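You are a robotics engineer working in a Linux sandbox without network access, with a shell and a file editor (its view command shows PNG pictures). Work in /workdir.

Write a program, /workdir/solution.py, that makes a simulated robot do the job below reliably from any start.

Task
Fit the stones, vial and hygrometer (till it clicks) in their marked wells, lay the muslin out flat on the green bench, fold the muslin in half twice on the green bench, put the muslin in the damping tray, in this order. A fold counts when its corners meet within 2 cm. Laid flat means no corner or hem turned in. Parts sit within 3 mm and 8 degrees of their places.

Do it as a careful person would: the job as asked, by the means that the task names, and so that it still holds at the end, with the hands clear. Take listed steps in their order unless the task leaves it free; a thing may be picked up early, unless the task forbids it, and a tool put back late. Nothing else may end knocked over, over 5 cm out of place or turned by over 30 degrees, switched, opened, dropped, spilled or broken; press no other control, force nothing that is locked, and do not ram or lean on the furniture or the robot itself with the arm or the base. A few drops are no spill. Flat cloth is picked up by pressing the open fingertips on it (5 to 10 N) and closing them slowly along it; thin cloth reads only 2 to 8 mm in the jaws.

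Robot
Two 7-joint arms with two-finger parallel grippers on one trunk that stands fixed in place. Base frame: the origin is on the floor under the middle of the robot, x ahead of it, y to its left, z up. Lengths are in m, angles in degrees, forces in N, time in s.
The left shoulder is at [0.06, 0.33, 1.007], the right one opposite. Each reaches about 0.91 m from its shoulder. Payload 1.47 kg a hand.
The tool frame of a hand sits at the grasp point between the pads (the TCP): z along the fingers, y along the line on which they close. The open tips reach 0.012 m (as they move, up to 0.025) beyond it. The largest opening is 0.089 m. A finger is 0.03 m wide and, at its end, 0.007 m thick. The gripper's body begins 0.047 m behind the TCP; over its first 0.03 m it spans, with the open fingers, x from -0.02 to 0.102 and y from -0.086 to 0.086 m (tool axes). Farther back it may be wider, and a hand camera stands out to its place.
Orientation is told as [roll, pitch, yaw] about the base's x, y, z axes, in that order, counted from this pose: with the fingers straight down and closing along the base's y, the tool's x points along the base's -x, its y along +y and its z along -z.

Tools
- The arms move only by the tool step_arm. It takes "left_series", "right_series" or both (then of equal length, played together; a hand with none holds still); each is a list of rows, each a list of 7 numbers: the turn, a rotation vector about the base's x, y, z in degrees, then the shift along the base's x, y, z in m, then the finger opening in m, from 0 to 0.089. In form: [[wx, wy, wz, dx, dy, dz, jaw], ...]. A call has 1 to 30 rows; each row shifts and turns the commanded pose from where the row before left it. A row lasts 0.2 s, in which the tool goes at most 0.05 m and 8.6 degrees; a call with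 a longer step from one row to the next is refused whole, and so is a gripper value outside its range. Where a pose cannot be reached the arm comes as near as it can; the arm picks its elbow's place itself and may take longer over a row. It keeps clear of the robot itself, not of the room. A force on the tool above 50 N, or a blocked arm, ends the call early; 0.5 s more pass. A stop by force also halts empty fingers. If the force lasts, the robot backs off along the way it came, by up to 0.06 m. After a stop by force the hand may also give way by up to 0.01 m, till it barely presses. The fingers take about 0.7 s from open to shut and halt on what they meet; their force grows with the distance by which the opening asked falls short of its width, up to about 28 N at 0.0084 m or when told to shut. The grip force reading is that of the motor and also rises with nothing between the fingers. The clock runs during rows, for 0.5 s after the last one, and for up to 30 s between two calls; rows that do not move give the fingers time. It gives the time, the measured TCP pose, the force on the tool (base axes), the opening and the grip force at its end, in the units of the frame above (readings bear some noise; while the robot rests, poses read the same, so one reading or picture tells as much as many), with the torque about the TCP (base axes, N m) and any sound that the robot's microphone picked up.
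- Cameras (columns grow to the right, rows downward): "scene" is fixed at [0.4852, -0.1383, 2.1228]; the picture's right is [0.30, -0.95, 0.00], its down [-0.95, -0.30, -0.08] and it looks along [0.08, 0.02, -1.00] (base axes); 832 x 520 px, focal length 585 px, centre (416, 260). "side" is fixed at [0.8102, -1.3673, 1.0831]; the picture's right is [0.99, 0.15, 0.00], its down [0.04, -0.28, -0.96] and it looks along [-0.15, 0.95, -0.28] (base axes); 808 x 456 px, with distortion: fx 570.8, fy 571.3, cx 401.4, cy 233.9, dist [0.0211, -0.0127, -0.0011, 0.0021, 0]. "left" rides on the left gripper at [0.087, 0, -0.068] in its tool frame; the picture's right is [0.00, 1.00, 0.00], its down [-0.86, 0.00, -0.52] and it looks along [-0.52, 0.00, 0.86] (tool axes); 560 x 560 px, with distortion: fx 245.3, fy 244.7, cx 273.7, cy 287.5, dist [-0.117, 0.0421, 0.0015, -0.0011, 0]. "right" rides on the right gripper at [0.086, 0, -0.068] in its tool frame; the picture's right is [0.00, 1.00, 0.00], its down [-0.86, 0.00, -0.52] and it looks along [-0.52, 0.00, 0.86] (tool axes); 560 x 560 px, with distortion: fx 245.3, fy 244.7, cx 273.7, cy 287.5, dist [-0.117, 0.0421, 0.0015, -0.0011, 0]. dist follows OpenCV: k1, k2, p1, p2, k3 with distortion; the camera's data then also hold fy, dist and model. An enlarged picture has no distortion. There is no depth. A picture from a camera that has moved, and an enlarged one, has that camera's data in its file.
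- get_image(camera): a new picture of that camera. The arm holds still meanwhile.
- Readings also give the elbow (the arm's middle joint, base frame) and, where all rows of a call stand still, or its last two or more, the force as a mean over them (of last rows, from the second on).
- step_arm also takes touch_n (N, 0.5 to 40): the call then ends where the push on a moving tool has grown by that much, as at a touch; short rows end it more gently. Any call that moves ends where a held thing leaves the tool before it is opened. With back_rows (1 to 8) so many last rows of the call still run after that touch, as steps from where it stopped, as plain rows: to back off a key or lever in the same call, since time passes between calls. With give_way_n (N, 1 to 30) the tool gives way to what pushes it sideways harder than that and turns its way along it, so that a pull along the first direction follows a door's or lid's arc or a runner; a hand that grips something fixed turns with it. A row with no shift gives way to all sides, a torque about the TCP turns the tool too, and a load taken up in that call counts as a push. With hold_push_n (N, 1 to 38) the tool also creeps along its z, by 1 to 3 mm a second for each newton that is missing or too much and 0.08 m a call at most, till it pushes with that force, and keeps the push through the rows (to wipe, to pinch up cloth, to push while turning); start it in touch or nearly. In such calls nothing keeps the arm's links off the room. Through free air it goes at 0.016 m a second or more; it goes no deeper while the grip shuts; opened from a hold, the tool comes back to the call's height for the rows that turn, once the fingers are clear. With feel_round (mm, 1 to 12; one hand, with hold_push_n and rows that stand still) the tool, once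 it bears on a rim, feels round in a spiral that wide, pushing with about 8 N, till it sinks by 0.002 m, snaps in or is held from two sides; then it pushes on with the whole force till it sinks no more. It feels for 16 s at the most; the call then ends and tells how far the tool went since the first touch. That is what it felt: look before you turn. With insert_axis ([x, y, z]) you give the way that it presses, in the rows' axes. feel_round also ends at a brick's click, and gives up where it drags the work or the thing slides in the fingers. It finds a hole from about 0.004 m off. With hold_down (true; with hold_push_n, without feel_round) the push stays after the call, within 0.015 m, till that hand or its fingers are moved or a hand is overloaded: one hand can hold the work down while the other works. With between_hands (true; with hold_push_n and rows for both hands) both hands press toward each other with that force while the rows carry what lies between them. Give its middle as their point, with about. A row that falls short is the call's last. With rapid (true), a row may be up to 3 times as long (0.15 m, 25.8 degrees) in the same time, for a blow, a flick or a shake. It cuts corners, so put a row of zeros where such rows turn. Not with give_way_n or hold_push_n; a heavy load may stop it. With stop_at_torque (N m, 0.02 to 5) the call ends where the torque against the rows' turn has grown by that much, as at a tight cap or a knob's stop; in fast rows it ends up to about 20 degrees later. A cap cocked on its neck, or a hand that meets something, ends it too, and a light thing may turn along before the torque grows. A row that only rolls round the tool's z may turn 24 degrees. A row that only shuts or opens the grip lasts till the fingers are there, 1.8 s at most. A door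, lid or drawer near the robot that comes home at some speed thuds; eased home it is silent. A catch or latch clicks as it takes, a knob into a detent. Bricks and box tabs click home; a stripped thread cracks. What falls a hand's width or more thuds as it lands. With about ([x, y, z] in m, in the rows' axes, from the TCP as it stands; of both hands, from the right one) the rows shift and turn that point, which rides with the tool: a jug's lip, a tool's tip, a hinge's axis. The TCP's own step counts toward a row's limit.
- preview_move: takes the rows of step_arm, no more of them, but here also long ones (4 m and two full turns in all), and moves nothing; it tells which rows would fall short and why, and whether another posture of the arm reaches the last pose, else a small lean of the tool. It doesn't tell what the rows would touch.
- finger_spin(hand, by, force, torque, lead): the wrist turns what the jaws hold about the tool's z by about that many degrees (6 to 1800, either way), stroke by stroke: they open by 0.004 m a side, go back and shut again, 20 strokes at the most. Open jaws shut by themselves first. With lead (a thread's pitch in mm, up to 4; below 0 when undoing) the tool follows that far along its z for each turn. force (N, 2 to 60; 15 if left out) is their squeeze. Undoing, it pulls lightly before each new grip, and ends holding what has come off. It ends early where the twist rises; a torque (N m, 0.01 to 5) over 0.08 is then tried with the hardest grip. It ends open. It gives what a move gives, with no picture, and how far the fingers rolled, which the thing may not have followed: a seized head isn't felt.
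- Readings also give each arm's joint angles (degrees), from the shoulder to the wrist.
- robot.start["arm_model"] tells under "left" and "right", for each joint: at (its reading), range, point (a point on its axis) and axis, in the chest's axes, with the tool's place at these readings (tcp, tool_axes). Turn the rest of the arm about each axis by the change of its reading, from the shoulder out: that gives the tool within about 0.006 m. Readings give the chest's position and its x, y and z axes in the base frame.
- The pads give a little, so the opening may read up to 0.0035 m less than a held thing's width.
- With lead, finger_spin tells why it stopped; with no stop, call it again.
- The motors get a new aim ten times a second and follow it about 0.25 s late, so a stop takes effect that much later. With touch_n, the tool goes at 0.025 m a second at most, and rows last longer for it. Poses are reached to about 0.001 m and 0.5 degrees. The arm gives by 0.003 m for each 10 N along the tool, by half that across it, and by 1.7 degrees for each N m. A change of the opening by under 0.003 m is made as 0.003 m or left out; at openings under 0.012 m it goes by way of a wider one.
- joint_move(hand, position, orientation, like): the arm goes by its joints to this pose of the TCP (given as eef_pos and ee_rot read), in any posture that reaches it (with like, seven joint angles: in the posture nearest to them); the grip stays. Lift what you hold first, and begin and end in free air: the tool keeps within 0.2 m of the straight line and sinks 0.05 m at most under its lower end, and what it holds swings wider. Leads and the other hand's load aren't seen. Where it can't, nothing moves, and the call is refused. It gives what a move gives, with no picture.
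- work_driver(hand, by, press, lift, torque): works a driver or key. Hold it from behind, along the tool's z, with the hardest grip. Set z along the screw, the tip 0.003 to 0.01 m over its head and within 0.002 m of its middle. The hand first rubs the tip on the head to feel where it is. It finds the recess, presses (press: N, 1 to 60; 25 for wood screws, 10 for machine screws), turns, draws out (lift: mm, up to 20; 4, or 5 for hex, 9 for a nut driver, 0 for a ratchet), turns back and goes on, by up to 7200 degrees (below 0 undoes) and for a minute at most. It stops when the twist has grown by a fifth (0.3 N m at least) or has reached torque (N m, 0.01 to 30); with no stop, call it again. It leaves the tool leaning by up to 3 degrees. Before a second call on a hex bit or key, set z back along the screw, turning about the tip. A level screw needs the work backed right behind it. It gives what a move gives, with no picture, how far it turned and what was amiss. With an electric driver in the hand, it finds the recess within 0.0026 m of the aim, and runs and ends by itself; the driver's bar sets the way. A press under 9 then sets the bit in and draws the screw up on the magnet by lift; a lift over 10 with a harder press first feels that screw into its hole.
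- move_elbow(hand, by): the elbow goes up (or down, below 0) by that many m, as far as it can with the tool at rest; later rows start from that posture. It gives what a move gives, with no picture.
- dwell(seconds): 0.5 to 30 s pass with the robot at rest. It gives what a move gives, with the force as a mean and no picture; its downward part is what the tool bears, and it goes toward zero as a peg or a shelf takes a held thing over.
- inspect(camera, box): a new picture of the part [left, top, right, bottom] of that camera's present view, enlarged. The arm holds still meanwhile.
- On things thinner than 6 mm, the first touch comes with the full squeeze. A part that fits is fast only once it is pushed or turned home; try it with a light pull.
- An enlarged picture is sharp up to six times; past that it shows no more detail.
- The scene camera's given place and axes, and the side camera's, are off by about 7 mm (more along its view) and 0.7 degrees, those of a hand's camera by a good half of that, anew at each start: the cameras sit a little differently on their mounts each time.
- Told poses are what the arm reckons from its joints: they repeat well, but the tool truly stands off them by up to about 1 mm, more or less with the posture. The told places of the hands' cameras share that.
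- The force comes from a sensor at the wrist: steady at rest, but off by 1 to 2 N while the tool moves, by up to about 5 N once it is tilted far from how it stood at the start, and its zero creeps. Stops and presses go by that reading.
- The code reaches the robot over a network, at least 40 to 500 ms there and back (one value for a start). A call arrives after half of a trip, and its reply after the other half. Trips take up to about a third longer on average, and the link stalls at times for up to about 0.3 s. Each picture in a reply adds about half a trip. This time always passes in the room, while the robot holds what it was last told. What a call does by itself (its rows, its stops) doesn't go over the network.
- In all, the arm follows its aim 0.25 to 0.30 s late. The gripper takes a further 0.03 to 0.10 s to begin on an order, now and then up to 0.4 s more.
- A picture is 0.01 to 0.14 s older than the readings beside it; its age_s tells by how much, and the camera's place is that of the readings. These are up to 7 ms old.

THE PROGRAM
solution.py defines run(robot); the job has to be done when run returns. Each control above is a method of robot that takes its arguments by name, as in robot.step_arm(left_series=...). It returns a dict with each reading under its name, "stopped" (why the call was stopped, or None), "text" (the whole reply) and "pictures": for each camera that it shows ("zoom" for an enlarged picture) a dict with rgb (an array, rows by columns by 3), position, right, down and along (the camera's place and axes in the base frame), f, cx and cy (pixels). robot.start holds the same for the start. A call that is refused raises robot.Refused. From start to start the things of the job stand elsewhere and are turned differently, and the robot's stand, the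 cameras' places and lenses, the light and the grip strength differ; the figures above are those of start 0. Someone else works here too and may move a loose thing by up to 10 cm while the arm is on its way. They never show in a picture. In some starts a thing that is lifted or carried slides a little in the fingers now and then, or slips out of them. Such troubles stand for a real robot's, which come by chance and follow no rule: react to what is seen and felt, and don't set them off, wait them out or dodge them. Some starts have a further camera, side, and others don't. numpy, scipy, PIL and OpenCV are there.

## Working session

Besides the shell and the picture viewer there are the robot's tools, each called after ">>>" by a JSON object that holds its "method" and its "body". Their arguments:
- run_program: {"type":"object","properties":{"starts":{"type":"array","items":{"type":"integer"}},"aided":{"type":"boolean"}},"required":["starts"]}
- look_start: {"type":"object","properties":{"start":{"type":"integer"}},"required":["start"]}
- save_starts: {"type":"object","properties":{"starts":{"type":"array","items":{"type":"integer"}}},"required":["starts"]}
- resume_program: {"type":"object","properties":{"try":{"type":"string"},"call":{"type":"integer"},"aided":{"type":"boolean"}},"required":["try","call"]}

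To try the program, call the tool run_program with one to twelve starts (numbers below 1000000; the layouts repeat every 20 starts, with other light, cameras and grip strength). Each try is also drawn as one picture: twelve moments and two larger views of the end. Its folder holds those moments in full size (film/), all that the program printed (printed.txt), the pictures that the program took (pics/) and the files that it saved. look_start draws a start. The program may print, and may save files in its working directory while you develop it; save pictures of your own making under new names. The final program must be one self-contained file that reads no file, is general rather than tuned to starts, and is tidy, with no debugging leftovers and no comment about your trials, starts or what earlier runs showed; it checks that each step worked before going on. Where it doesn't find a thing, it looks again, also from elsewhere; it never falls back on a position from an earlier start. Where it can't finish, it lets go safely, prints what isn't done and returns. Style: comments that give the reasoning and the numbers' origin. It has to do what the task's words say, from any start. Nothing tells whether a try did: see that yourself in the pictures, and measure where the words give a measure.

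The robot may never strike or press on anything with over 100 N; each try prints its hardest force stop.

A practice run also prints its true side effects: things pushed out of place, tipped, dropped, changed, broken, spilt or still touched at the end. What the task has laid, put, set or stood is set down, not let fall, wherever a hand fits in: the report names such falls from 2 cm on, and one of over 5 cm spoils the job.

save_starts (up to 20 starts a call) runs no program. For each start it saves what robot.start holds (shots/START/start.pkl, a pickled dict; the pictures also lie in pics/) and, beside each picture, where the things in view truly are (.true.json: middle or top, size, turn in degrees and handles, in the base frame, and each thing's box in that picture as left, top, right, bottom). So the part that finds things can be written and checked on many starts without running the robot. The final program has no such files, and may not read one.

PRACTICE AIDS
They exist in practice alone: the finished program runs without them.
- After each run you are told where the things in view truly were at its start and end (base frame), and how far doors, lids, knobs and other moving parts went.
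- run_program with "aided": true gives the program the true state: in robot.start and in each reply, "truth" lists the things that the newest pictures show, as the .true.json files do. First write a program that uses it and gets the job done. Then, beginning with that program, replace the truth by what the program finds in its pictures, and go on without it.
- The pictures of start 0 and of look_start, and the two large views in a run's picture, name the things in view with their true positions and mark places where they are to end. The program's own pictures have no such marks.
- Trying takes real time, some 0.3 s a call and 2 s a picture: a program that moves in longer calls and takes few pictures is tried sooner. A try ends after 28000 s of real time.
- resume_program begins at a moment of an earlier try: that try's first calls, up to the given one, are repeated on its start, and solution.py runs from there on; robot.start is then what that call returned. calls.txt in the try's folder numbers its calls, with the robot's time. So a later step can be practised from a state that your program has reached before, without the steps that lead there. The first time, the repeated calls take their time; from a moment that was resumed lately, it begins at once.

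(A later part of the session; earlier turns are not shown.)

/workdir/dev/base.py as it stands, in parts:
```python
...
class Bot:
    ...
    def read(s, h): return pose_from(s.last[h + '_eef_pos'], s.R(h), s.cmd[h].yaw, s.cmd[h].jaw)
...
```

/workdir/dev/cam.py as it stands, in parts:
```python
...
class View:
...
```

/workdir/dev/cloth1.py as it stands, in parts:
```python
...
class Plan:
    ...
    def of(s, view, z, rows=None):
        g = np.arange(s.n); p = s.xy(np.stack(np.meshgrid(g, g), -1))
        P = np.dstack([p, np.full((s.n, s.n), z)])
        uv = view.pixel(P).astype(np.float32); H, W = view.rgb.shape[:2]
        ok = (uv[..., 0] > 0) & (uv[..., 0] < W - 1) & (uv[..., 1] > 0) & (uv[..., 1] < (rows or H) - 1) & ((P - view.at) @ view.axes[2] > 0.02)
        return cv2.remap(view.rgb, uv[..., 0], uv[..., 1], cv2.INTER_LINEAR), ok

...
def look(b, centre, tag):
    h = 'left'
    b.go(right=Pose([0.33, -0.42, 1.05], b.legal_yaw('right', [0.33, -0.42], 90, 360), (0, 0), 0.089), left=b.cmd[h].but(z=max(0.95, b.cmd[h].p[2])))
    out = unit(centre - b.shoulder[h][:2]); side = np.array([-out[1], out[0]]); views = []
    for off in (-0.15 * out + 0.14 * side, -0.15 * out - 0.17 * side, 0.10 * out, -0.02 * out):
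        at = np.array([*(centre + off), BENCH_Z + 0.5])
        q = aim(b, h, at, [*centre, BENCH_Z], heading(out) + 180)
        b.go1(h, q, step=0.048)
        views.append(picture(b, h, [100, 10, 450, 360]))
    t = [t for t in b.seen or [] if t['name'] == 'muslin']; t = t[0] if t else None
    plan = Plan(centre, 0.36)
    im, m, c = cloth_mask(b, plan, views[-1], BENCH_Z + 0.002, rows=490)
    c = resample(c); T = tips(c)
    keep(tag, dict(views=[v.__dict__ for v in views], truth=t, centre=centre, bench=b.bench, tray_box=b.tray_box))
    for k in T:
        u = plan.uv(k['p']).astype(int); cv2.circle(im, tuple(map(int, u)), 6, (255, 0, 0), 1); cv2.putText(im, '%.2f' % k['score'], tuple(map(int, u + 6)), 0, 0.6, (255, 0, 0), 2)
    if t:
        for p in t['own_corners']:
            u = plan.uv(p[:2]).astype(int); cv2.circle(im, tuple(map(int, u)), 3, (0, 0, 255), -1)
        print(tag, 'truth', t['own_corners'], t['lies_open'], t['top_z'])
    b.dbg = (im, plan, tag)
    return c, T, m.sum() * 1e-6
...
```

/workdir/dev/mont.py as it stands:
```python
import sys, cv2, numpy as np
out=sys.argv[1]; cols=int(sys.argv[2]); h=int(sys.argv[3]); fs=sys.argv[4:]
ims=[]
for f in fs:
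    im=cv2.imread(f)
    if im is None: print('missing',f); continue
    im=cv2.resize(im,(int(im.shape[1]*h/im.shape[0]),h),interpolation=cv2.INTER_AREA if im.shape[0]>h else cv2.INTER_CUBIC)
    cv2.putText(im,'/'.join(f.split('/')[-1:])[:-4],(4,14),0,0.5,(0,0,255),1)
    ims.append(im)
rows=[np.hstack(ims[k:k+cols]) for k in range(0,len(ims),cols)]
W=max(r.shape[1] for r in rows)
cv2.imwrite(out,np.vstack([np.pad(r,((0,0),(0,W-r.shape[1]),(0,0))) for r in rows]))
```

>>> {"method": "run_program", "body": {"starts": [0,1,2,3,4,5,6,7], "aided": true}}

```text
start 0: the program ran to its end; ended at 226 s after 113 calls; force stops 0; side effects: none; picture: runs/006_start0/film.png
truly, at the start (base frame, m): damping tray middle [0.473, -0.455, 0.745], turned -3.0 degrees; clay stone middle [0.413, -0.562, 0.749], turned 177.0 degrees; clay stone middle [0.416, -0.494, 0.749], turned 177.0 degrees; clay stone middle [0.419, -0.427, 0.749], turned 177.0 degrees; water vial middle [0.528, -0.458, 0.774], turned 177.0 degrees; hygrometer middle [0.523, -0.558, 0.748], turned -3.0 degrees; muslin middle [0.637, 0.291, 0.752], its own corners [[0.654, 0.315, 0.734], [0.727, 0.339, 0.746], [0.583, 0.263, 0.768], [0.489, 0.279, 0.734]], 21% lying open; green bench top [0.68, -0.18, 0.73], turned -90.0 degrees; damper top [0.471, -0.498, 0.737], turned -3.0 degrees
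truly, at the end (base frame, m): damping tray middle [0.473, -0.455, 0.745], turned -3.0 degrees; clay stone middle [0.413, -0.562, 0.749], turned 177.0 degrees; clay stone middle [0.416, -0.494, 0.749], turned 177.0 degrees; clay stone middle [0.419, -0.427, 0.749], turned 177.0 degrees; water vial middle [0.528, -0.458, 0.774], turned 177.0 degrees; hygrometer middle [0.523, -0.558, 0.748], turned -3.0 degrees; muslin middle [0.465, 0.041, 0.736], its own corners [[0.504, -0.09, 0.731], [0.334, -0.114, 0.737], [0.326, 0.214, 0.731], [0.639, 0.161, 0.731]], 67% lying open; green bench top [0.68, -0.18, 0.73], turned -90.0 degrees; damper top [0.471, -0.498, 0.737], turned -3.0 degrees

start 1: the program ran to its end; ended at 219 s after 113 calls; force stops 0; side effects: none; picture: runs/006_start1/film.png
truly, at the start (base frame, m): damping tray middle [0.417, -0.452, 0.745], turned -1.0 degrees; clay stone middle [0.361, -0.561, 0.749], turned 179.0 degrees; clay stone middle [0.362, -0.493, 0.749], turned 179.0 degrees; clay stone middle [0.363, -0.425, 0.749], turned 179.0 degrees; water vial middle [0.472, -0.453, 0.774], turned 179.0 degrees; hygrometer middle [0.471, -0.553, 0.748], turned -1.0 degrees; muslin middle [0.603, 0.324, 0.752], its own corners [[0.617, 0.384, 0.731], [0.698, 0.328, 0.743], [0.575, 0.279, 0.753], [0.521, 0.374, 0.731]], 16% lying open; green bench top [0.58, -0.18, 0.73], turned -90.0 degrees; damper top [0.417, -0.495, 0.737], turned -1.0 degrees
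truly, at the end (base frame, m): damping tray middle [0.417, -0.452, 0.745], turned -1.0 degrees; clay stone middle [0.361, -0.561, 0.749], turned 179.0 degrees; clay stone middle [0.362, -0.493, 0.749], turned 179.0 degrees; clay stone middle [0.363, -0.425, 0.749], turned 179.0 degrees; water vial middle [0.472, -0.453, 0.774], turned 179.0 degrees; hygrometer middle [0.471, -0.553, 0.748], turned -1.0 degrees; muslin middle [0.521, 0.284, 0.746], its own corners [[0.561, 0.181, 0.731], [0.602, 0.309, 0.737], [0.302, 0.323, 0.749], [0.518, 0.318, 0.731]], 24% lying open; green bench top [0.58, -0.18, 0.73], turned -90.0 degrees; damper top [0.417, -0.495, 0.737], turned -1.0 degrees

start 2: the program ran to its end; ended at 229 s after 113 calls; force stops 0; side effects: none; picture: runs/006_start2/film.png
truly, at the start (base frame, m): damping tray middle [0.374, -0.443, 0.745], turned -172.0 degrees; clay stone middle [0.414, -0.327, 0.749], turned 8.0 degrees; clay stone middle [0.423, -0.394, 0.749], turned 8.0 degrees; clay stone middle [0.432, -0.461, 0.749], turned 8.0 degrees; water vial middle [0.319, -0.45, 0.774], turned 8.0 degrees; hygrometer middle [0.306, -0.351, 0.748], turned -172.0 degrees; muslin middle [0.534, 0.27, 0.747], its own corners [[0.589, 0.259, 0.731], [0.632, 0.229, 0.74], [0.479, 0.326, 0.746], [0.42, 0.321, 0.731]], 23% lying open; green bench top [0.58, -0.18, 0.73], turned -90.0 degrees; damper top [0.368, -0.4, 0.737], turned -172.0 degrees; filter flannel middle [0.675, -0.653, 0.75], its own corners [[0.663, -0.658, 0.731], [0.598, -0.74, 0.74], [0.628, -0.741, 0.771], [0.797, -0.591, 0.731]], 26% lying open
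truly, at the end (base frame, m): damping tray middle [0.374, -0.443, 0.745], turned -172.0 degrees; clay stone middle [0.414, -0.327, 0.749], turned 8.0 degrees; clay stone middle [0.423, -0.394, 0.749], turned 8.0 degrees; clay stone middle [0.432, -0.461, 0.749], turned 8.0 degrees; water vial middle [0.319, -0.45, 0.774], turned 8.0 degrees; hygrometer middle [0.306, -0.351, 0.748], turned -172.0 degrees; muslin middle [0.455, 0.109, 0.732], its own corners [[0.289, -0.057, 0.741], [0.618, -0.064, 0.731], [0.596, 0.258, 0.73], [0.305, 0.247, 0.731]], 94% lying open; green bench top [0.58, -0.18, 0.73], turned -90.0 degrees; damper top [0.368, -0.4, 0.737], turned -172.0 degrees

start 3: the program ran to its end; ended at 255 s after 113 calls; force stops 0; side effects: none; picture: runs/006_start3/film.png
truly, at the start (base frame, m): damping tray middle [0.383, -0.423, 0.745], turned -22.0 degrees; clay stone middle [0.292, -0.505, 0.749], turned 158.0 degrees; clay stone middle [0.317, -0.442, 0.749], turned 158.0 degrees; clay stone middle [0.342, -0.379, 0.749], turned 158.0 degrees; water vial middle [0.435, -0.443, 0.774], turned 158.0 degrees; hygrometer middle [0.398, -0.536, 0.748], turned -22.0 degrees; muslin middle [0.52, 0.327, 0.753], its own corners [[0.535, 0.359, 0.737], [0.61, 0.338, 0.753], [0.448, 0.284, 0.757], [0.379, 0.327, 0.733]], 15% lying open; green bench top [0.58, -0.18, 0.73], turned -90.0 degrees; damper top [0.368, -0.463, 0.737], turned -22.0 degrees
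truly, at the end (base frame, m): damping tray middle [0.383, -0.423, 0.745], turned -22.0 degrees; clay stone middle [0.292, -0.505, 0.749], turned 158.0 degrees; clay stone middle [0.317, -0.442, 0.749], turned 158.0 degrees; clay stone middle [0.342, -0.379, 0.749], turned 158.0 degrees; water vial middle [0.435, -0.443, 0.774], turned 158.0 degrees; hygrometer middle [0.398, -0.536, 0.748], turned -22.0 degrees; muslin middle [0.441, 0.113, 0.734], its own corners [[0.577, -0.063, 0.731], [0.321, -0.029, 0.748], [0.337, 0.192, 0.744], [0.584, 0.249, 0.758]], 75% lying open; green bench top [0.58, -0.18, 0.73], turned -90.0 degrees; damper top [0.368, -0.463, 0.737], turned -22.0 degrees

start 4: the program ran to its end; ended at 288 s after 118 calls; force stops 0; side effects: none; picture: runs/006_start4/film.png
truly, at the start (base frame, m): damping tray middle [0.398, -0.531, 0.745], turned -9.0 degrees; clay stone middle [0.327, -0.631, 0.749], turned 171.0 degrees; clay stone middle [0.338, -0.564, 0.749], turned 171.0 degrees; clay stone middle [0.348, -0.497, 0.749], turned 171.0 degrees; water vial middle [0.453, -0.539, 0.774], turned 171.0 degrees; hygrometer middle [0.438, -0.638, 0.748], turned -9.0 degrees; muslin middle [0.543, 0.252, 0.755], its own corners [[0.557, 0.299, 0.731], [0.63, 0.301, 0.748], [0.492, 0.199, 0.755], [0.406, 0.273, 0.731]], 15% lying open; green bench top [0.63, -0.23, 0.73], turned -90.0 degrees; damper top [0.392, -0.573, 0.737], turned -9.0 degrees; filter flannel middle [0.725, -0.703, 0.75], its own corners [[0.713, -0.708, 0.731], [0.648, -0.79, 0.74], [0.678, -0.791, 0.771], [0.847, -0.641, 0.731]], 26% lying open
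truly, at the end (base frame, m): damping tray middle [0.398, -0.531, 0.745], turned -9.0 degrees; clay stone middle [0.327, -0.631, 0.749], turned 171.0 degrees; clay stone middle [0.338, -0.564, 0.749], turned 171.0 degrees; clay stone middle [0.348, -0.497, 0.749], turned 171.0 degrees; water vial middle [0.453, -0.539, 0.774], turned 171.0 degrees; hygrometer middle [0.438, -0.638, 0.748], turned -9.0 degrees; muslin middle [0.43, -0.01, 0.734], its own corners [[0.293, 0.15, 0.731], [0.333, -0.072, 0.731], [0.534, -0.213, 0.748], [0.629, 0.079, 0.736]], 77% lying open; green bench top [0.63, -0.23, 0.73], turned -90.0 degrees; damper top [0.392, -0.573, 0.737], turned -9.0 degrees

start 5: the program ran to its end; ended at 249 s after 113 calls; force stops 0; side effects: none; picture: runs/006_start5/film.png
truly, at the start (base frame, m): damping tray middle [0.411, -0.387, 0.745], turned -176.0 degrees; clay stone middle [0.459, -0.274, 0.749], turned 4.0 degrees; clay stone middle [0.463, -0.342, 0.749], turned 4.0 degrees; clay stone middle [0.467, -0.41, 0.749], turned 4.0 degrees; water vial middle [0.356, -0.391, 0.774], turned 4.0 degrees; hygrometer middle [0.35, -0.291, 0.748], turned -176.0 degrees; muslin middle [0.573, 0.356, 0.751], its own corners [[0.574, 0.389, 0.734], [0.631, 0.44, 0.75], [0.501, 0.337, 0.741], [0.445, 0.294, 0.732]], 19% lying open; green bench top [0.58, -0.13, 0.73], turned -90.0 degrees; damper top [0.408, -0.344, 0.737], turned -176.0 degrees
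truly, at the end (base frame, m): damping tray middle [0.41, -0.387, 0.745], turned -176.0 degrees; clay stone middle [0.457, -0.274, 0.749], turned 4.0 degrees; clay stone middle [0.462, -0.341, 0.749], turned 4.0 degrees; clay stone middle [0.467, -0.409, 0.749], turned 4.0 degrees; water vial middle [0.355, -0.391, 0.774], turned 4.0 degrees; hygrometer middle [0.348, -0.291, 0.748], turned -176.0 degrees; muslin middle [0.451, 0.102, 0.733], its own corners [[0.286, 0.259, 0.731], [0.609, 0.277, 0.731], [0.549, 0.014, 0.731], [0.291, -0.028, 0.737]], 84% lying open; green bench top [0.58, -0.13, 0.73], turned -90.0 degrees; damper top [0.407, -0.344, 0.737], turned -176.0 degrees

start 6: the program ran to its end; ended at 237 s after 113 calls; force stops 0; side effects: none; picture: runs/006_start6/film.png
truly, at the start (base frame, m): damping tray middle [0.469, -0.233, 0.745], turned -89.0 degrees; clay stone middle [0.358, -0.18, 0.749], turned 91.0 degrees; clay stone middle [0.426, -0.178, 0.749], turned 91.0 degrees; clay stone middle [0.493, -0.177, 0.749], turned 91.0 degrees; water vial middle [0.47, -0.288, 0.774], turned 91.0 degrees; hygrometer middle [0.37, -0.29, 0.748], turned -89.0 degrees; muslin middle [0.619, 0.326, 0.752], its own corners [[0.662, 0.345, 0.731], [0.721, 0.341, 0.749], [0.565, 0.32, 0.745], [0.517, 0.315, 0.731]], 18% lying open; green bench top [0.68, -0.08, 0.73], turned -90.0 degrees; damper top [0.426, -0.233, 0.737], turned -89.0 degrees
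truly, at the end (base frame, m): damping tray middle [0.469, -0.233, 0.745], turned -89.0 degrees; clay stone middle [0.358, -0.18, 0.749], turned 91.0 degrees; clay stone middle [0.426, -0.179, 0.749], turned 91.0 degrees; clay stone middle [0.493, -0.177, 0.749], turned 91.0 degrees; water vial middle [0.47, -0.288, 0.774], turned 91.0 degrees; hygrometer middle [0.37, -0.29, 0.748], turned -89.0 degrees; muslin middle [0.437, 0.128, 0.741], its own corners [[0.471, -0.031, 0.731], [0.382, -0.03, 0.754], [0.372, 0.271, 0.731], [0.559, 0.219, 0.731]], 46% lying open; green bench top [0.68, -0.08, 0.73], turned -90.0 degrees; damper top [0.426, -0.234, 0.737], turned -89.0 degrees

start 7: the program ran to its end; ended at 219 s after 113 calls; force stops 0; side effects: none; picture: runs/006_start7/film.png
truly, at the start (base frame, m): damping tray middle [0.39, -0.42, 0.745], turned 163.0 degrees; clay stone middle [0.475, -0.331, 0.749], turned -17.0 degrees; clay stone middle [0.455, -0.396, 0.749], turned -17.0 degrees; clay stone middle [0.435, -0.461, 0.749], turned -17.0 degrees; water vial middle [0.337, -0.404, 0.774], turned -17.0 degrees; hygrometer middle [0.367, -0.308, 0.748], turned 163.0 degrees; muslin middle [0.6, 0.27, 0.755], its own corners [[0.639, 0.279, 0.731], [0.686, 0.296, 0.753], [0.534, 0.265, 0.779], [0.457, 0.288, 0.731]], 16% lying open; green bench top [0.58, -0.18, 0.73], turned -90.0 degrees; damper top [0.403, -0.379, 0.737], turned 163.0 degrees
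truly, at the end (base frame, m): damping tray middle [0.39, -0.42, 0.745], turned 163.0 degrees; clay stone middle [0.475, -0.331, 0.749], turned -17.0 degrees; clay stone middle [0.455, -0.396, 0.749], turned -17.0 degrees; clay stone middle [0.435, -0.461, 0.749], turned -17.0 degrees; water vial middle [0.337, -0.404, 0.774], turned -17.0 degrees; hygrometer middle [0.367, -0.308, 0.748], turned 163.0 degrees; muslin middle [0.407, 0.08, 0.736], its own corners [[0.29, 0.278, 0.74], [0.584, 0.161, 0.731], [0.491, 0.028, 0.742], [0.377, -0.021, 0.749]], 61% lying open; green bench top [0.58, -0.18, 0.73], turned -90.0 degrees; damper top [0.403, -0.379, 0.737], turned 163.0 degrees
```

```bash
cd /workdir; ls runs/006_start0; fs=""; for s in 0 1 2 3; do fs="$fs $(ls runs/006_start$s/look?.png)"; done; python3 dev/mont.py v/a.png 5 380 $fs;  fs=""; for s in 4 5 6 7; do fs="$fs $(ls runs/006_start$s/look?.png)"; done; python3 dev/mont.py v/b.png 5 380 $fs; grep -E "^(taut|span|pinch|up|stopped|None|   )" runs/006_start2/log.txt | cut -c1-170
```

```text
calls.txt
film
film.png
log.txt
look0.pkl
look0.png
look1.pkl
look1.png
look2.pkl
look2.png
look3.pkl
look3.png
look4.pkl
look4.png
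pics
printed.txt
solution.py
tray.pkl
pinched left t 56.5 real 76 [0.5404, 0.3668, 0.7561] [0.1, 0.2, 172.3] F [0.4, -0.5, 6.9] w 0.0021 g 28.2 j7 -11.6
up left t 62.0 real 95 [0.4195, -0.0562, 1.2364] [4.9, 5.9, 172.7] F [-0.2, -0.3, 0.1] w 0.0021 g 27.8 j7 44.5
pinched left t 98.2 real 168 [0.347, 0.3044, 0.7559] [0.3, 0.0, 169.1] F [-2.5, -1.6, 16.5] w 0.0021 g 28.5 j7 -13.5
pinched right t 98.2 real 168 [0.4162, 0.0144, 0.7567] [-0.1, 0.2, -164.9] F [0.2, 2.1, 6.6] w 0.0032 g 5.5 j7 -17.8
up left t 103.6 real 189 [0.499, 0.2264, 1.1316] [0.2, -0.3, -90.2] F [0.2, -6.2, 0.4] w 0.0021 g 27.8 j7 96.1
up right t 103.6 real 189 [0.4995, -0.0577, 1.1281] [0.2, -0.2, 90.0] F [-0.3, 6.4, -0.3] w 0.0016 g 27.6 j7 85.8
stopped in row 3 (left hand): the force on the tool changed by as much as was asked; the commanded pose now lies on the row's line, as far along as the tool got
taut left t 104.9 real 194 [0.4992, 0.226, 1.1326] [0.3, -0.7, -90.3] F [-0.1, -5.0, 0.5] w 0.0021 g 27.6 j7 95.8
taut right t 104.9 real 194 [0.4988, -0.0581, 1.128] [0.2, -0.4, 90.3] F [-0.3, 5.0, -0.3] w 0.0016 g 27.8 j7 85.5
span 0.27613751952179777
pinched left t 147.7 real 280 [0.4665, 0.2491, 0.7554] [-0.2, 0.9, 156.8] F [-0.8, -0.8, 7.1] w 0.0021 g 27.8 j7 5.3
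pinched right t 147.7 real 280 [0.5569, -0.046, 0.7559] [-0.2, 0.1, 55.2] F [-1.8, 0.3, 7.6] w 0.0039 g 6.4 j7 115.1
up left t 153.8 real 301 [0.5002, 0.2332, 1.1298] [-0.1, 0.2, -89.8] F [0.1, -2.1, 0.0] w 0.0021 g 28.0 j7 97.8
up right t 153.8 real 301 [0.4989, -0.0644, 1.1271] [0.1, -0.2, 89.9] F [-0.1, 2.0, -0.5] w 0.0023 g 27.6 j7 92.0
stopped in row 3 (right hand): the force on the tool changed by as much as was asked; the commanded pose now lies on the row's line, as far along as the tool got
taut left t 155.1 real 304 [0.4997, 0.2341, 1.1292] [-0.1, -0.1, -90.4] F [-0.1, -3.0, 0.3] w 0.0021 g 27.2 j7 96.7
taut right t 155.1 real 304 [0.4989, -0.0664, 1.1266] [0.1, -0.2, 90.0] F [0.1, 3.2, -0.3] w 0.0023 g 27.6 j7 91.8
span 0.2925123125597352
pinched left t 196.7 real 399 [0.3213, 0.2578, 0.7564] [0.4, 0.4, -159.9] F [-0.8, -5.6, 4.2] w 0.0039 g 6.2 j7 11.5
pinched right t 196.7 real 399 [0.283, -0.0403, 0.7558] [-0.7, 0.0, 122.3] F [1.0, 4.7, 7.0] w 0.0044 g 4.6 j7 58.5
up left t 201.2 real 416 [0.4992, 0.234, 1.1309] [0.0, -0.1, -89.8] F [-0.1, -0.4, 0.1] w 0.0021 g 27.8 j7 86.8
up right t 201.2 real 416 [0.5001, -0.0644, 1.128] [0.0, 0.3, 90.3] F [-0.1, 0.2, -0.4] w 0.0016 g 27.4 j7 93.6
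stopped in row 3 (left hand): the force on the tool changed by as much as was asked; the commanded pose now lies on the row's line, as far along as the tool got
taut left t 202.6 real 420 [0.5, 0.2387, 1.13] [0.0, -0.3, -89.9] F [-0.2, -2.0, 0.1] w 0.0021 g 28.2 j7 86.3
taut right t 202.6 real 420 [0.5002, -0.0696, 1.128] [0.0, 0.1, 90.0] F [-0.1, 2.3, -0.1] w 0.0016 g 28.1 j7 93.3
span 0.30030655199006073
```

View /workdir/v/a.png

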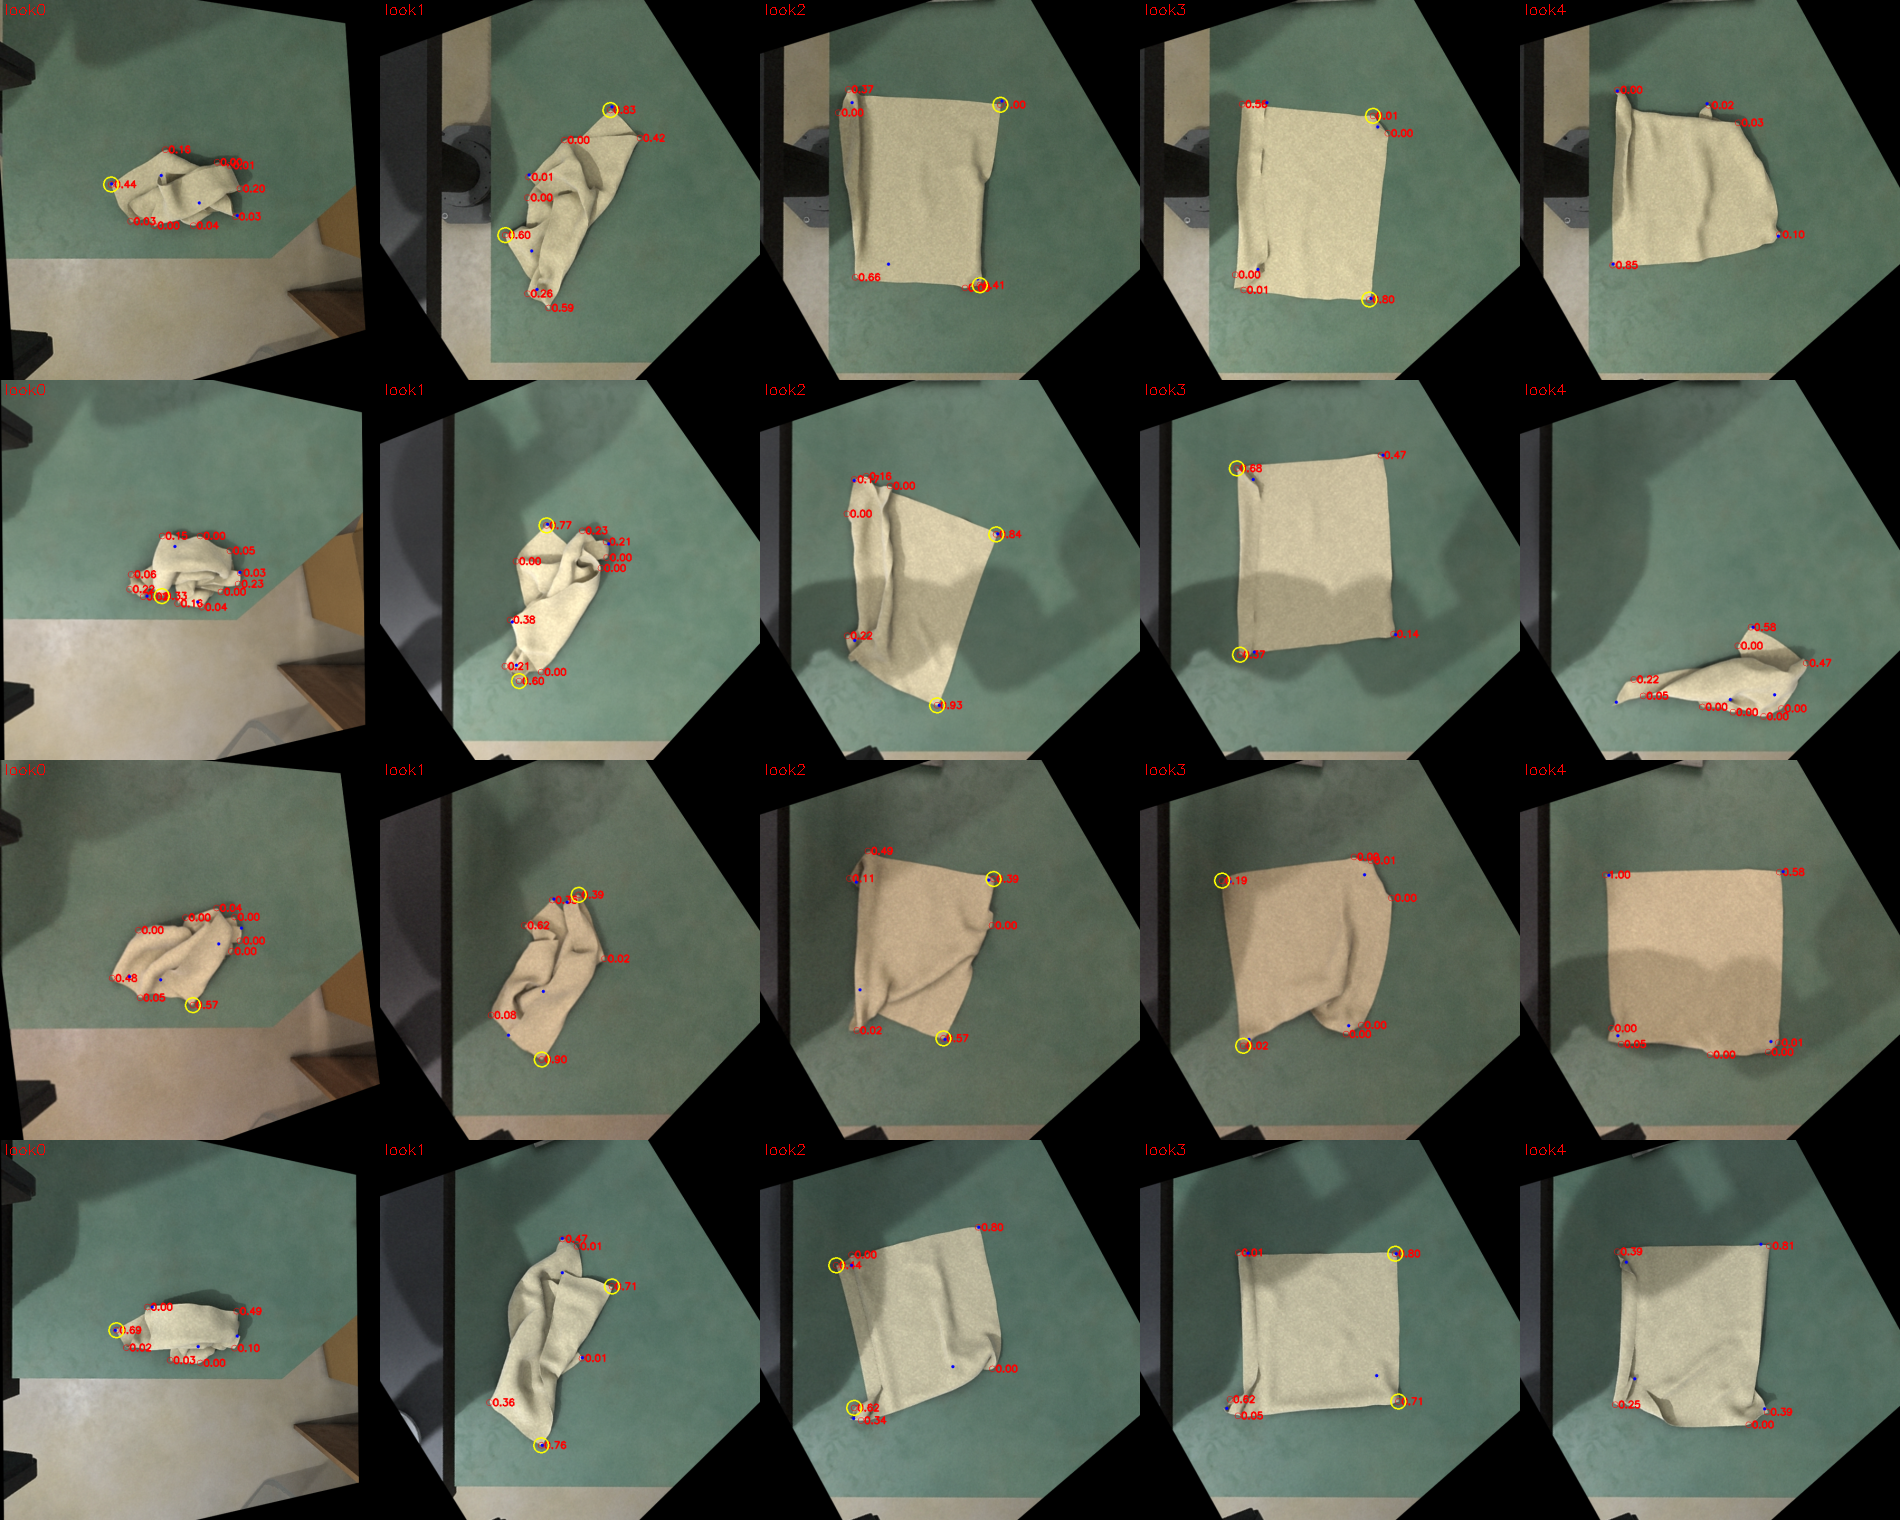

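View /workdir/v/b.png

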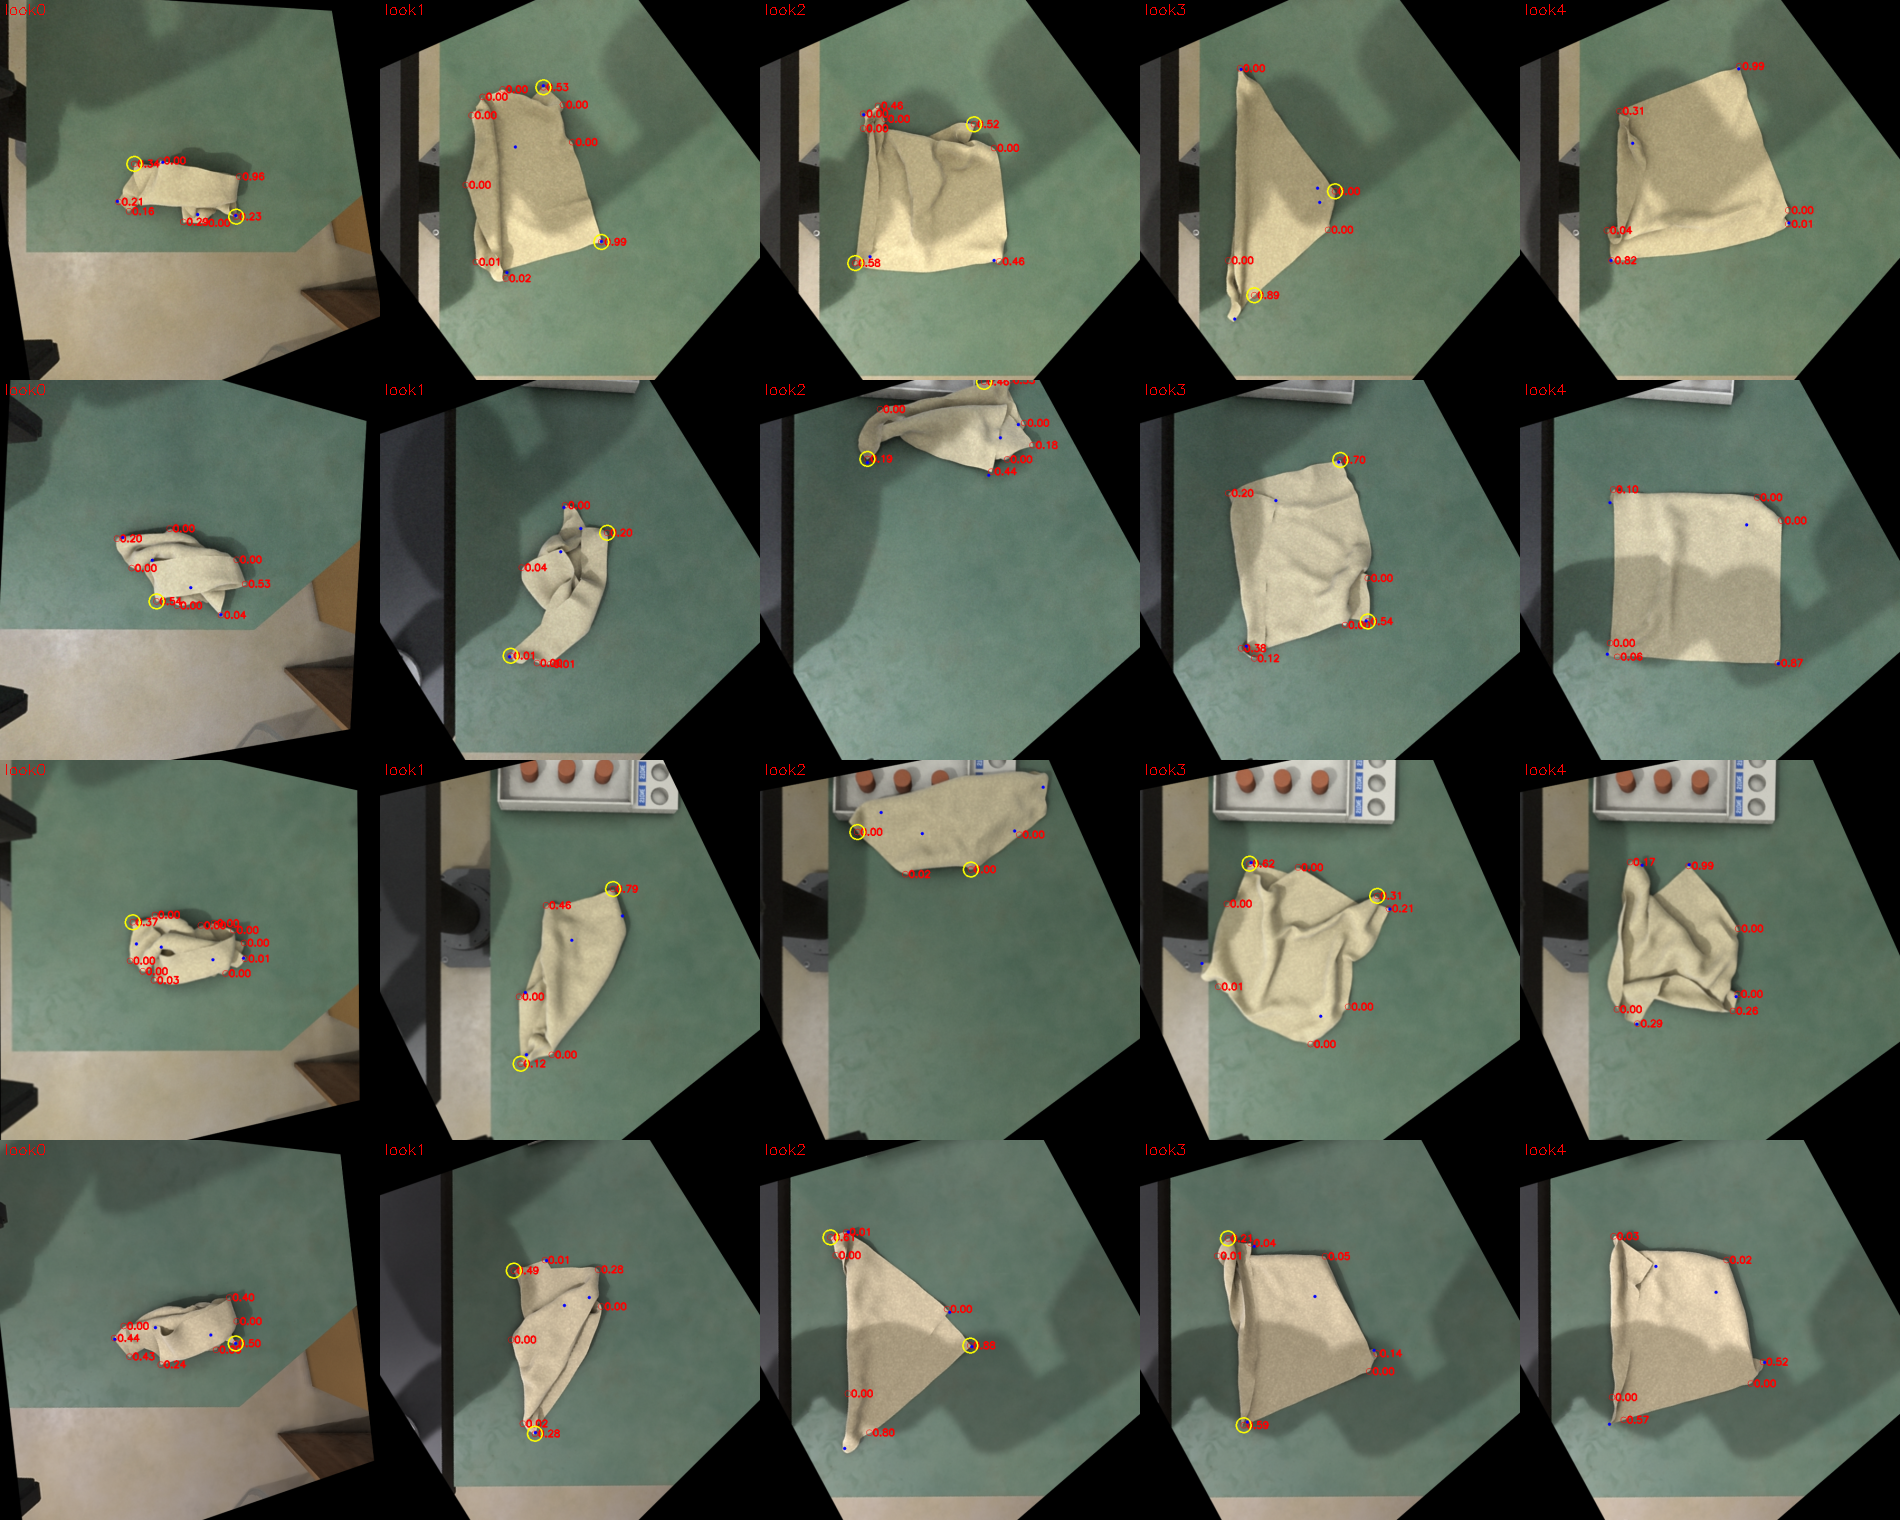

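```bash
cd /workdir; cat > dev/t3.py <<'EOF'
for f in('base','cam','cloth1'): exec(open(f'dev/{f}.py').read())
import pickle
def mk(d):
    v=View.__new__(View); v.__dict__=d; return v
rows=[]
for s,l in((0,3),(1,3),(2,4),(3,3),(5,4)):
    d=pickle.load(open(f'runs/006_start{s}/look{l}.pkl','rb')); V=[mk(v) for v in d['views']]
    row=[]
    for p in d['truth']['own_corners']:
        pl=Plan(p,0.05,0.0004); im,_=pl.of(V[3],0.735); im=im[...,::-1].copy(); cv2.circle(im,(125,125),2,(255,0,0),-1); cv2.putText(im,'%d/%d z%.3f'%(s,l,p[2]),(3,14),0,0.5,(0,0,255),1); row.append(im)
    rows.append(np.hstack(row))
cv2.imwrite('v/a.png',np.vstack(rows))
EOF
python3 dev/t3.py; for s in 0 1 3 5 6; do echo == $s; grep -E "^(span|pinch|up)" runs/006_start$s/log.txt | sed -E 's/t [0-9.]+ real [0-9]+ \[[^]]*\] \[[^]]*\]//; s/j7.*//' | tr '\n' ';' | sed 's/pinched/P/g; s/left/L/g; s/right/R/g; s/span/\nspan/g' | cut -c1-330; echo; done
```

```text
== 0
P L  F [1.4, 0.3, 6.7] w 0.0044 g 3.3 ;up L  F [-0.3, -1.0, -0.2] w 0.002 g 28.0 ;P L  F [-0.9, 0.3, 7.3] w 0.0044 g 5.0 ;P R  F [-1.0, 0.3, 7.1] w 0.002 g 28.0 ;up L  F [0.5, 0.4, 0.0] w 0.002 g 27.9 ;up R  F [0.2, 0.0, -0.5] w 0.002 g 28.3 ;
span 0.31800260735153635;P L  F [0.2, -4.0, 6.1] w 0.0016 g 28.2 ;P R  F [-1.5, 4.4, 7.4] w 0.0044 g 3.5 ;up L  F [0.7, -0.1, 0.3] w 0.0016 g 28.3 ;up R  F [-0.1, 0.5, -0.2] w 0.002 g 28.6 ;
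span 0.3323113427436705;P L  F [-1.2, -5.5, 6.8] w 0.0048 g 4.9 ;P R  F [-1.0, 4.9, 6.9] w 0.006 g 5.5 ;up L  F [0.4, -8.0, -0.1] w 0.0016 g 27.9 ;up R  F [-0.5, 8.0, -0.1] w 0.002 g 28.0 ;
span 0.31230569773265043;

== 1
P L  F [0.7, -0.7, 8.5] w 0.0048 g 18.4 ;up L  F [0.2, -0.1, -0.3] w 0.002 g 28.3 ;P L  F [0.4, -0.8, 6.9] w 0.0048 g 3.2 ;P R  F [-0.6, 0.8, 8.2] w 0.0016 g 28.1 ;up L  F [0.3, -0.4, -0.4] w 0.0023 g 27.5 ;up R  F [-0.3, 0.2, 0.0] w 0.0016 g 27.5 ;
span 0.2970055737195634;P L  F [0.3, -4.1, 8.0] w 0.0016 g 27.5 ;P R  F [-3.3, 4.9, 7.2] w 0.002 g 27.6 ;up L  F [0.3, -0.4, 0.2] w 0.0016 g 27.7 ;up R  F [-0.2, 0.5, 0.3] w 0.002 g 27.7 ;
span 0.32290414019773156;P L  F [1.2, -2.5, 5.2] w 0.002 g 25.8 ;P R  F [0.5, 2.5, 5.8] w 0.0 g 23.1 ;up L  F [0.4, -0.2, -0.4] w 0.002 g 25.5 ;up R  F [-0.3, 0.1, 0.4] w 0.0 g 21.9 ;
span 0.472;

== 3
P L  F [-0.2, 1.2, 8.9] w 0.0015 g 28.0 ;up L  F [-0.1, 0.4, -0.4] w 0.0015 g 27.8 ;P L  F [0.8, -1.2, 2.9] w 0.0032 g 3.1 ;P R  F [-0.8, 0.6, 7.0] w 0.0029 g 4.2 ;up L  F [-0.6, -7.5, -0.6] w 0.0021 g 27.8 ;up R  F [0.9, 7.6, 0.3] w 0.0025 g 2.9 ;
span 0.29292077030341396;P L  F [-1.5, 1.1, 8.8] w 0.0076 g 26.5 ;P R  F [1.3, 0.1, 7.1] w 0.0029 g 3.7 ;up L  F [0.1, 0.1, -0.1] w 0.0025 g 12.8 ;up R  F [0.3, -0.2, 0.1] w 0.0025 g 3.2 ;
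span 0.3013064823116386;P L  F [-0.4, -5.9, 6.7] w 0.004 g 7.3 ;P R  F [0.3, 5.0, 7.3] w 0.0021 g 9.0 ;up L  F [0.1, 0.1, -0.9] w 0.0025 g 3.3 ;up R  F [0.6, 0.5, 0.0] w 0.0021 g 8.7 ;
span 0.26020753158701565;

== 5
P L  F [-0.9, 0.3, 7.6] w 0.002 g 27.8 ;up L  F [0.2, 0.1, -0.1] w 0.002 g 28.1 ;P L  F [0.1, -1.2, 7.7] w 0.0 g 20.4 ;P R  F [0.2, 0.0, 7.1] w 0.0083 g 14.2 ;up L  F [0.2, 0.1, 0.3] w 0.0 g 20.8 ;up R  F [0.3, 0.0, -0.4] w 0.0023 g 28.0 ;
span 0.472;P L  F [0.1, -0.6, 6.7] w 0.0063 g 6.9 ;P R  F [-1.3, -0.4, 8.3] w 0.0056 g 3.7 ;up L  F [0.3, 0.0, 0.0] w 0.0017 g 28.2 ;up R  F [0.3, 0.4, -0.4] w 0.002 g 27.5 ;
span 0.2747046161632314;P L  F [-1.0, -0.5, 7.2] w 0.0017 g 27.5 ;P R  F [-0.4, 1.0, 6.4] w 0.0017 g 28.0 ;up L  F [0.2, -1.7, -0.2] w 0.0017 g 27.9 ;up R  F [0.2, 2.0, -0.3] w 0.0017 g 28.6 ;
span 0.28780486811409983;

== 6
P L  F [-1.1, 1.0, 8.8] w 0.0024 g 27.9 ;up L  F [-0.2, 0.0, -0.5] w 0.0024 g 27.9 ;P L  F [-1.6, -2.0, 9.7] w 0.0 g 18.1 ;P R  F [-0.8, 2.0, 6.3] w 0.0072 g 14.4 ;up L  F [-0.4, 0.2, -0.3] w 0.0 g 18.1 ;up R  F [-0.2, 0.0, -0.1] w 0.002 g 27.9 ;
span 0.472;P L  F [-3.5, -1.8, 6.8] w 0.0036 g 2.8 ;P R  F [2.4, 0.5, 6.9] w 0.004 g 4.3 ;up L  F [-0.4, -6.1, -0.5] w 0.0024 g 27.9 ;up R  F [-0.2, 5.4, 0.2] w 0.002 g 27.8 ;
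span 0.19310049726442746;P L  F [-0.7, 0.6, 6.8] w 0.0032 g 3.6 ;P R  F [0.2, -0.2, 7.7] w 0.002 g 28.2 ;up L  F [0.0, -5.3, -0.3] w 0.002 g 27.9 ;up R  F [-0.7, 5.5, -0.6] w 0.002 g 27.6 ;
span 0.22401555982304291;
```

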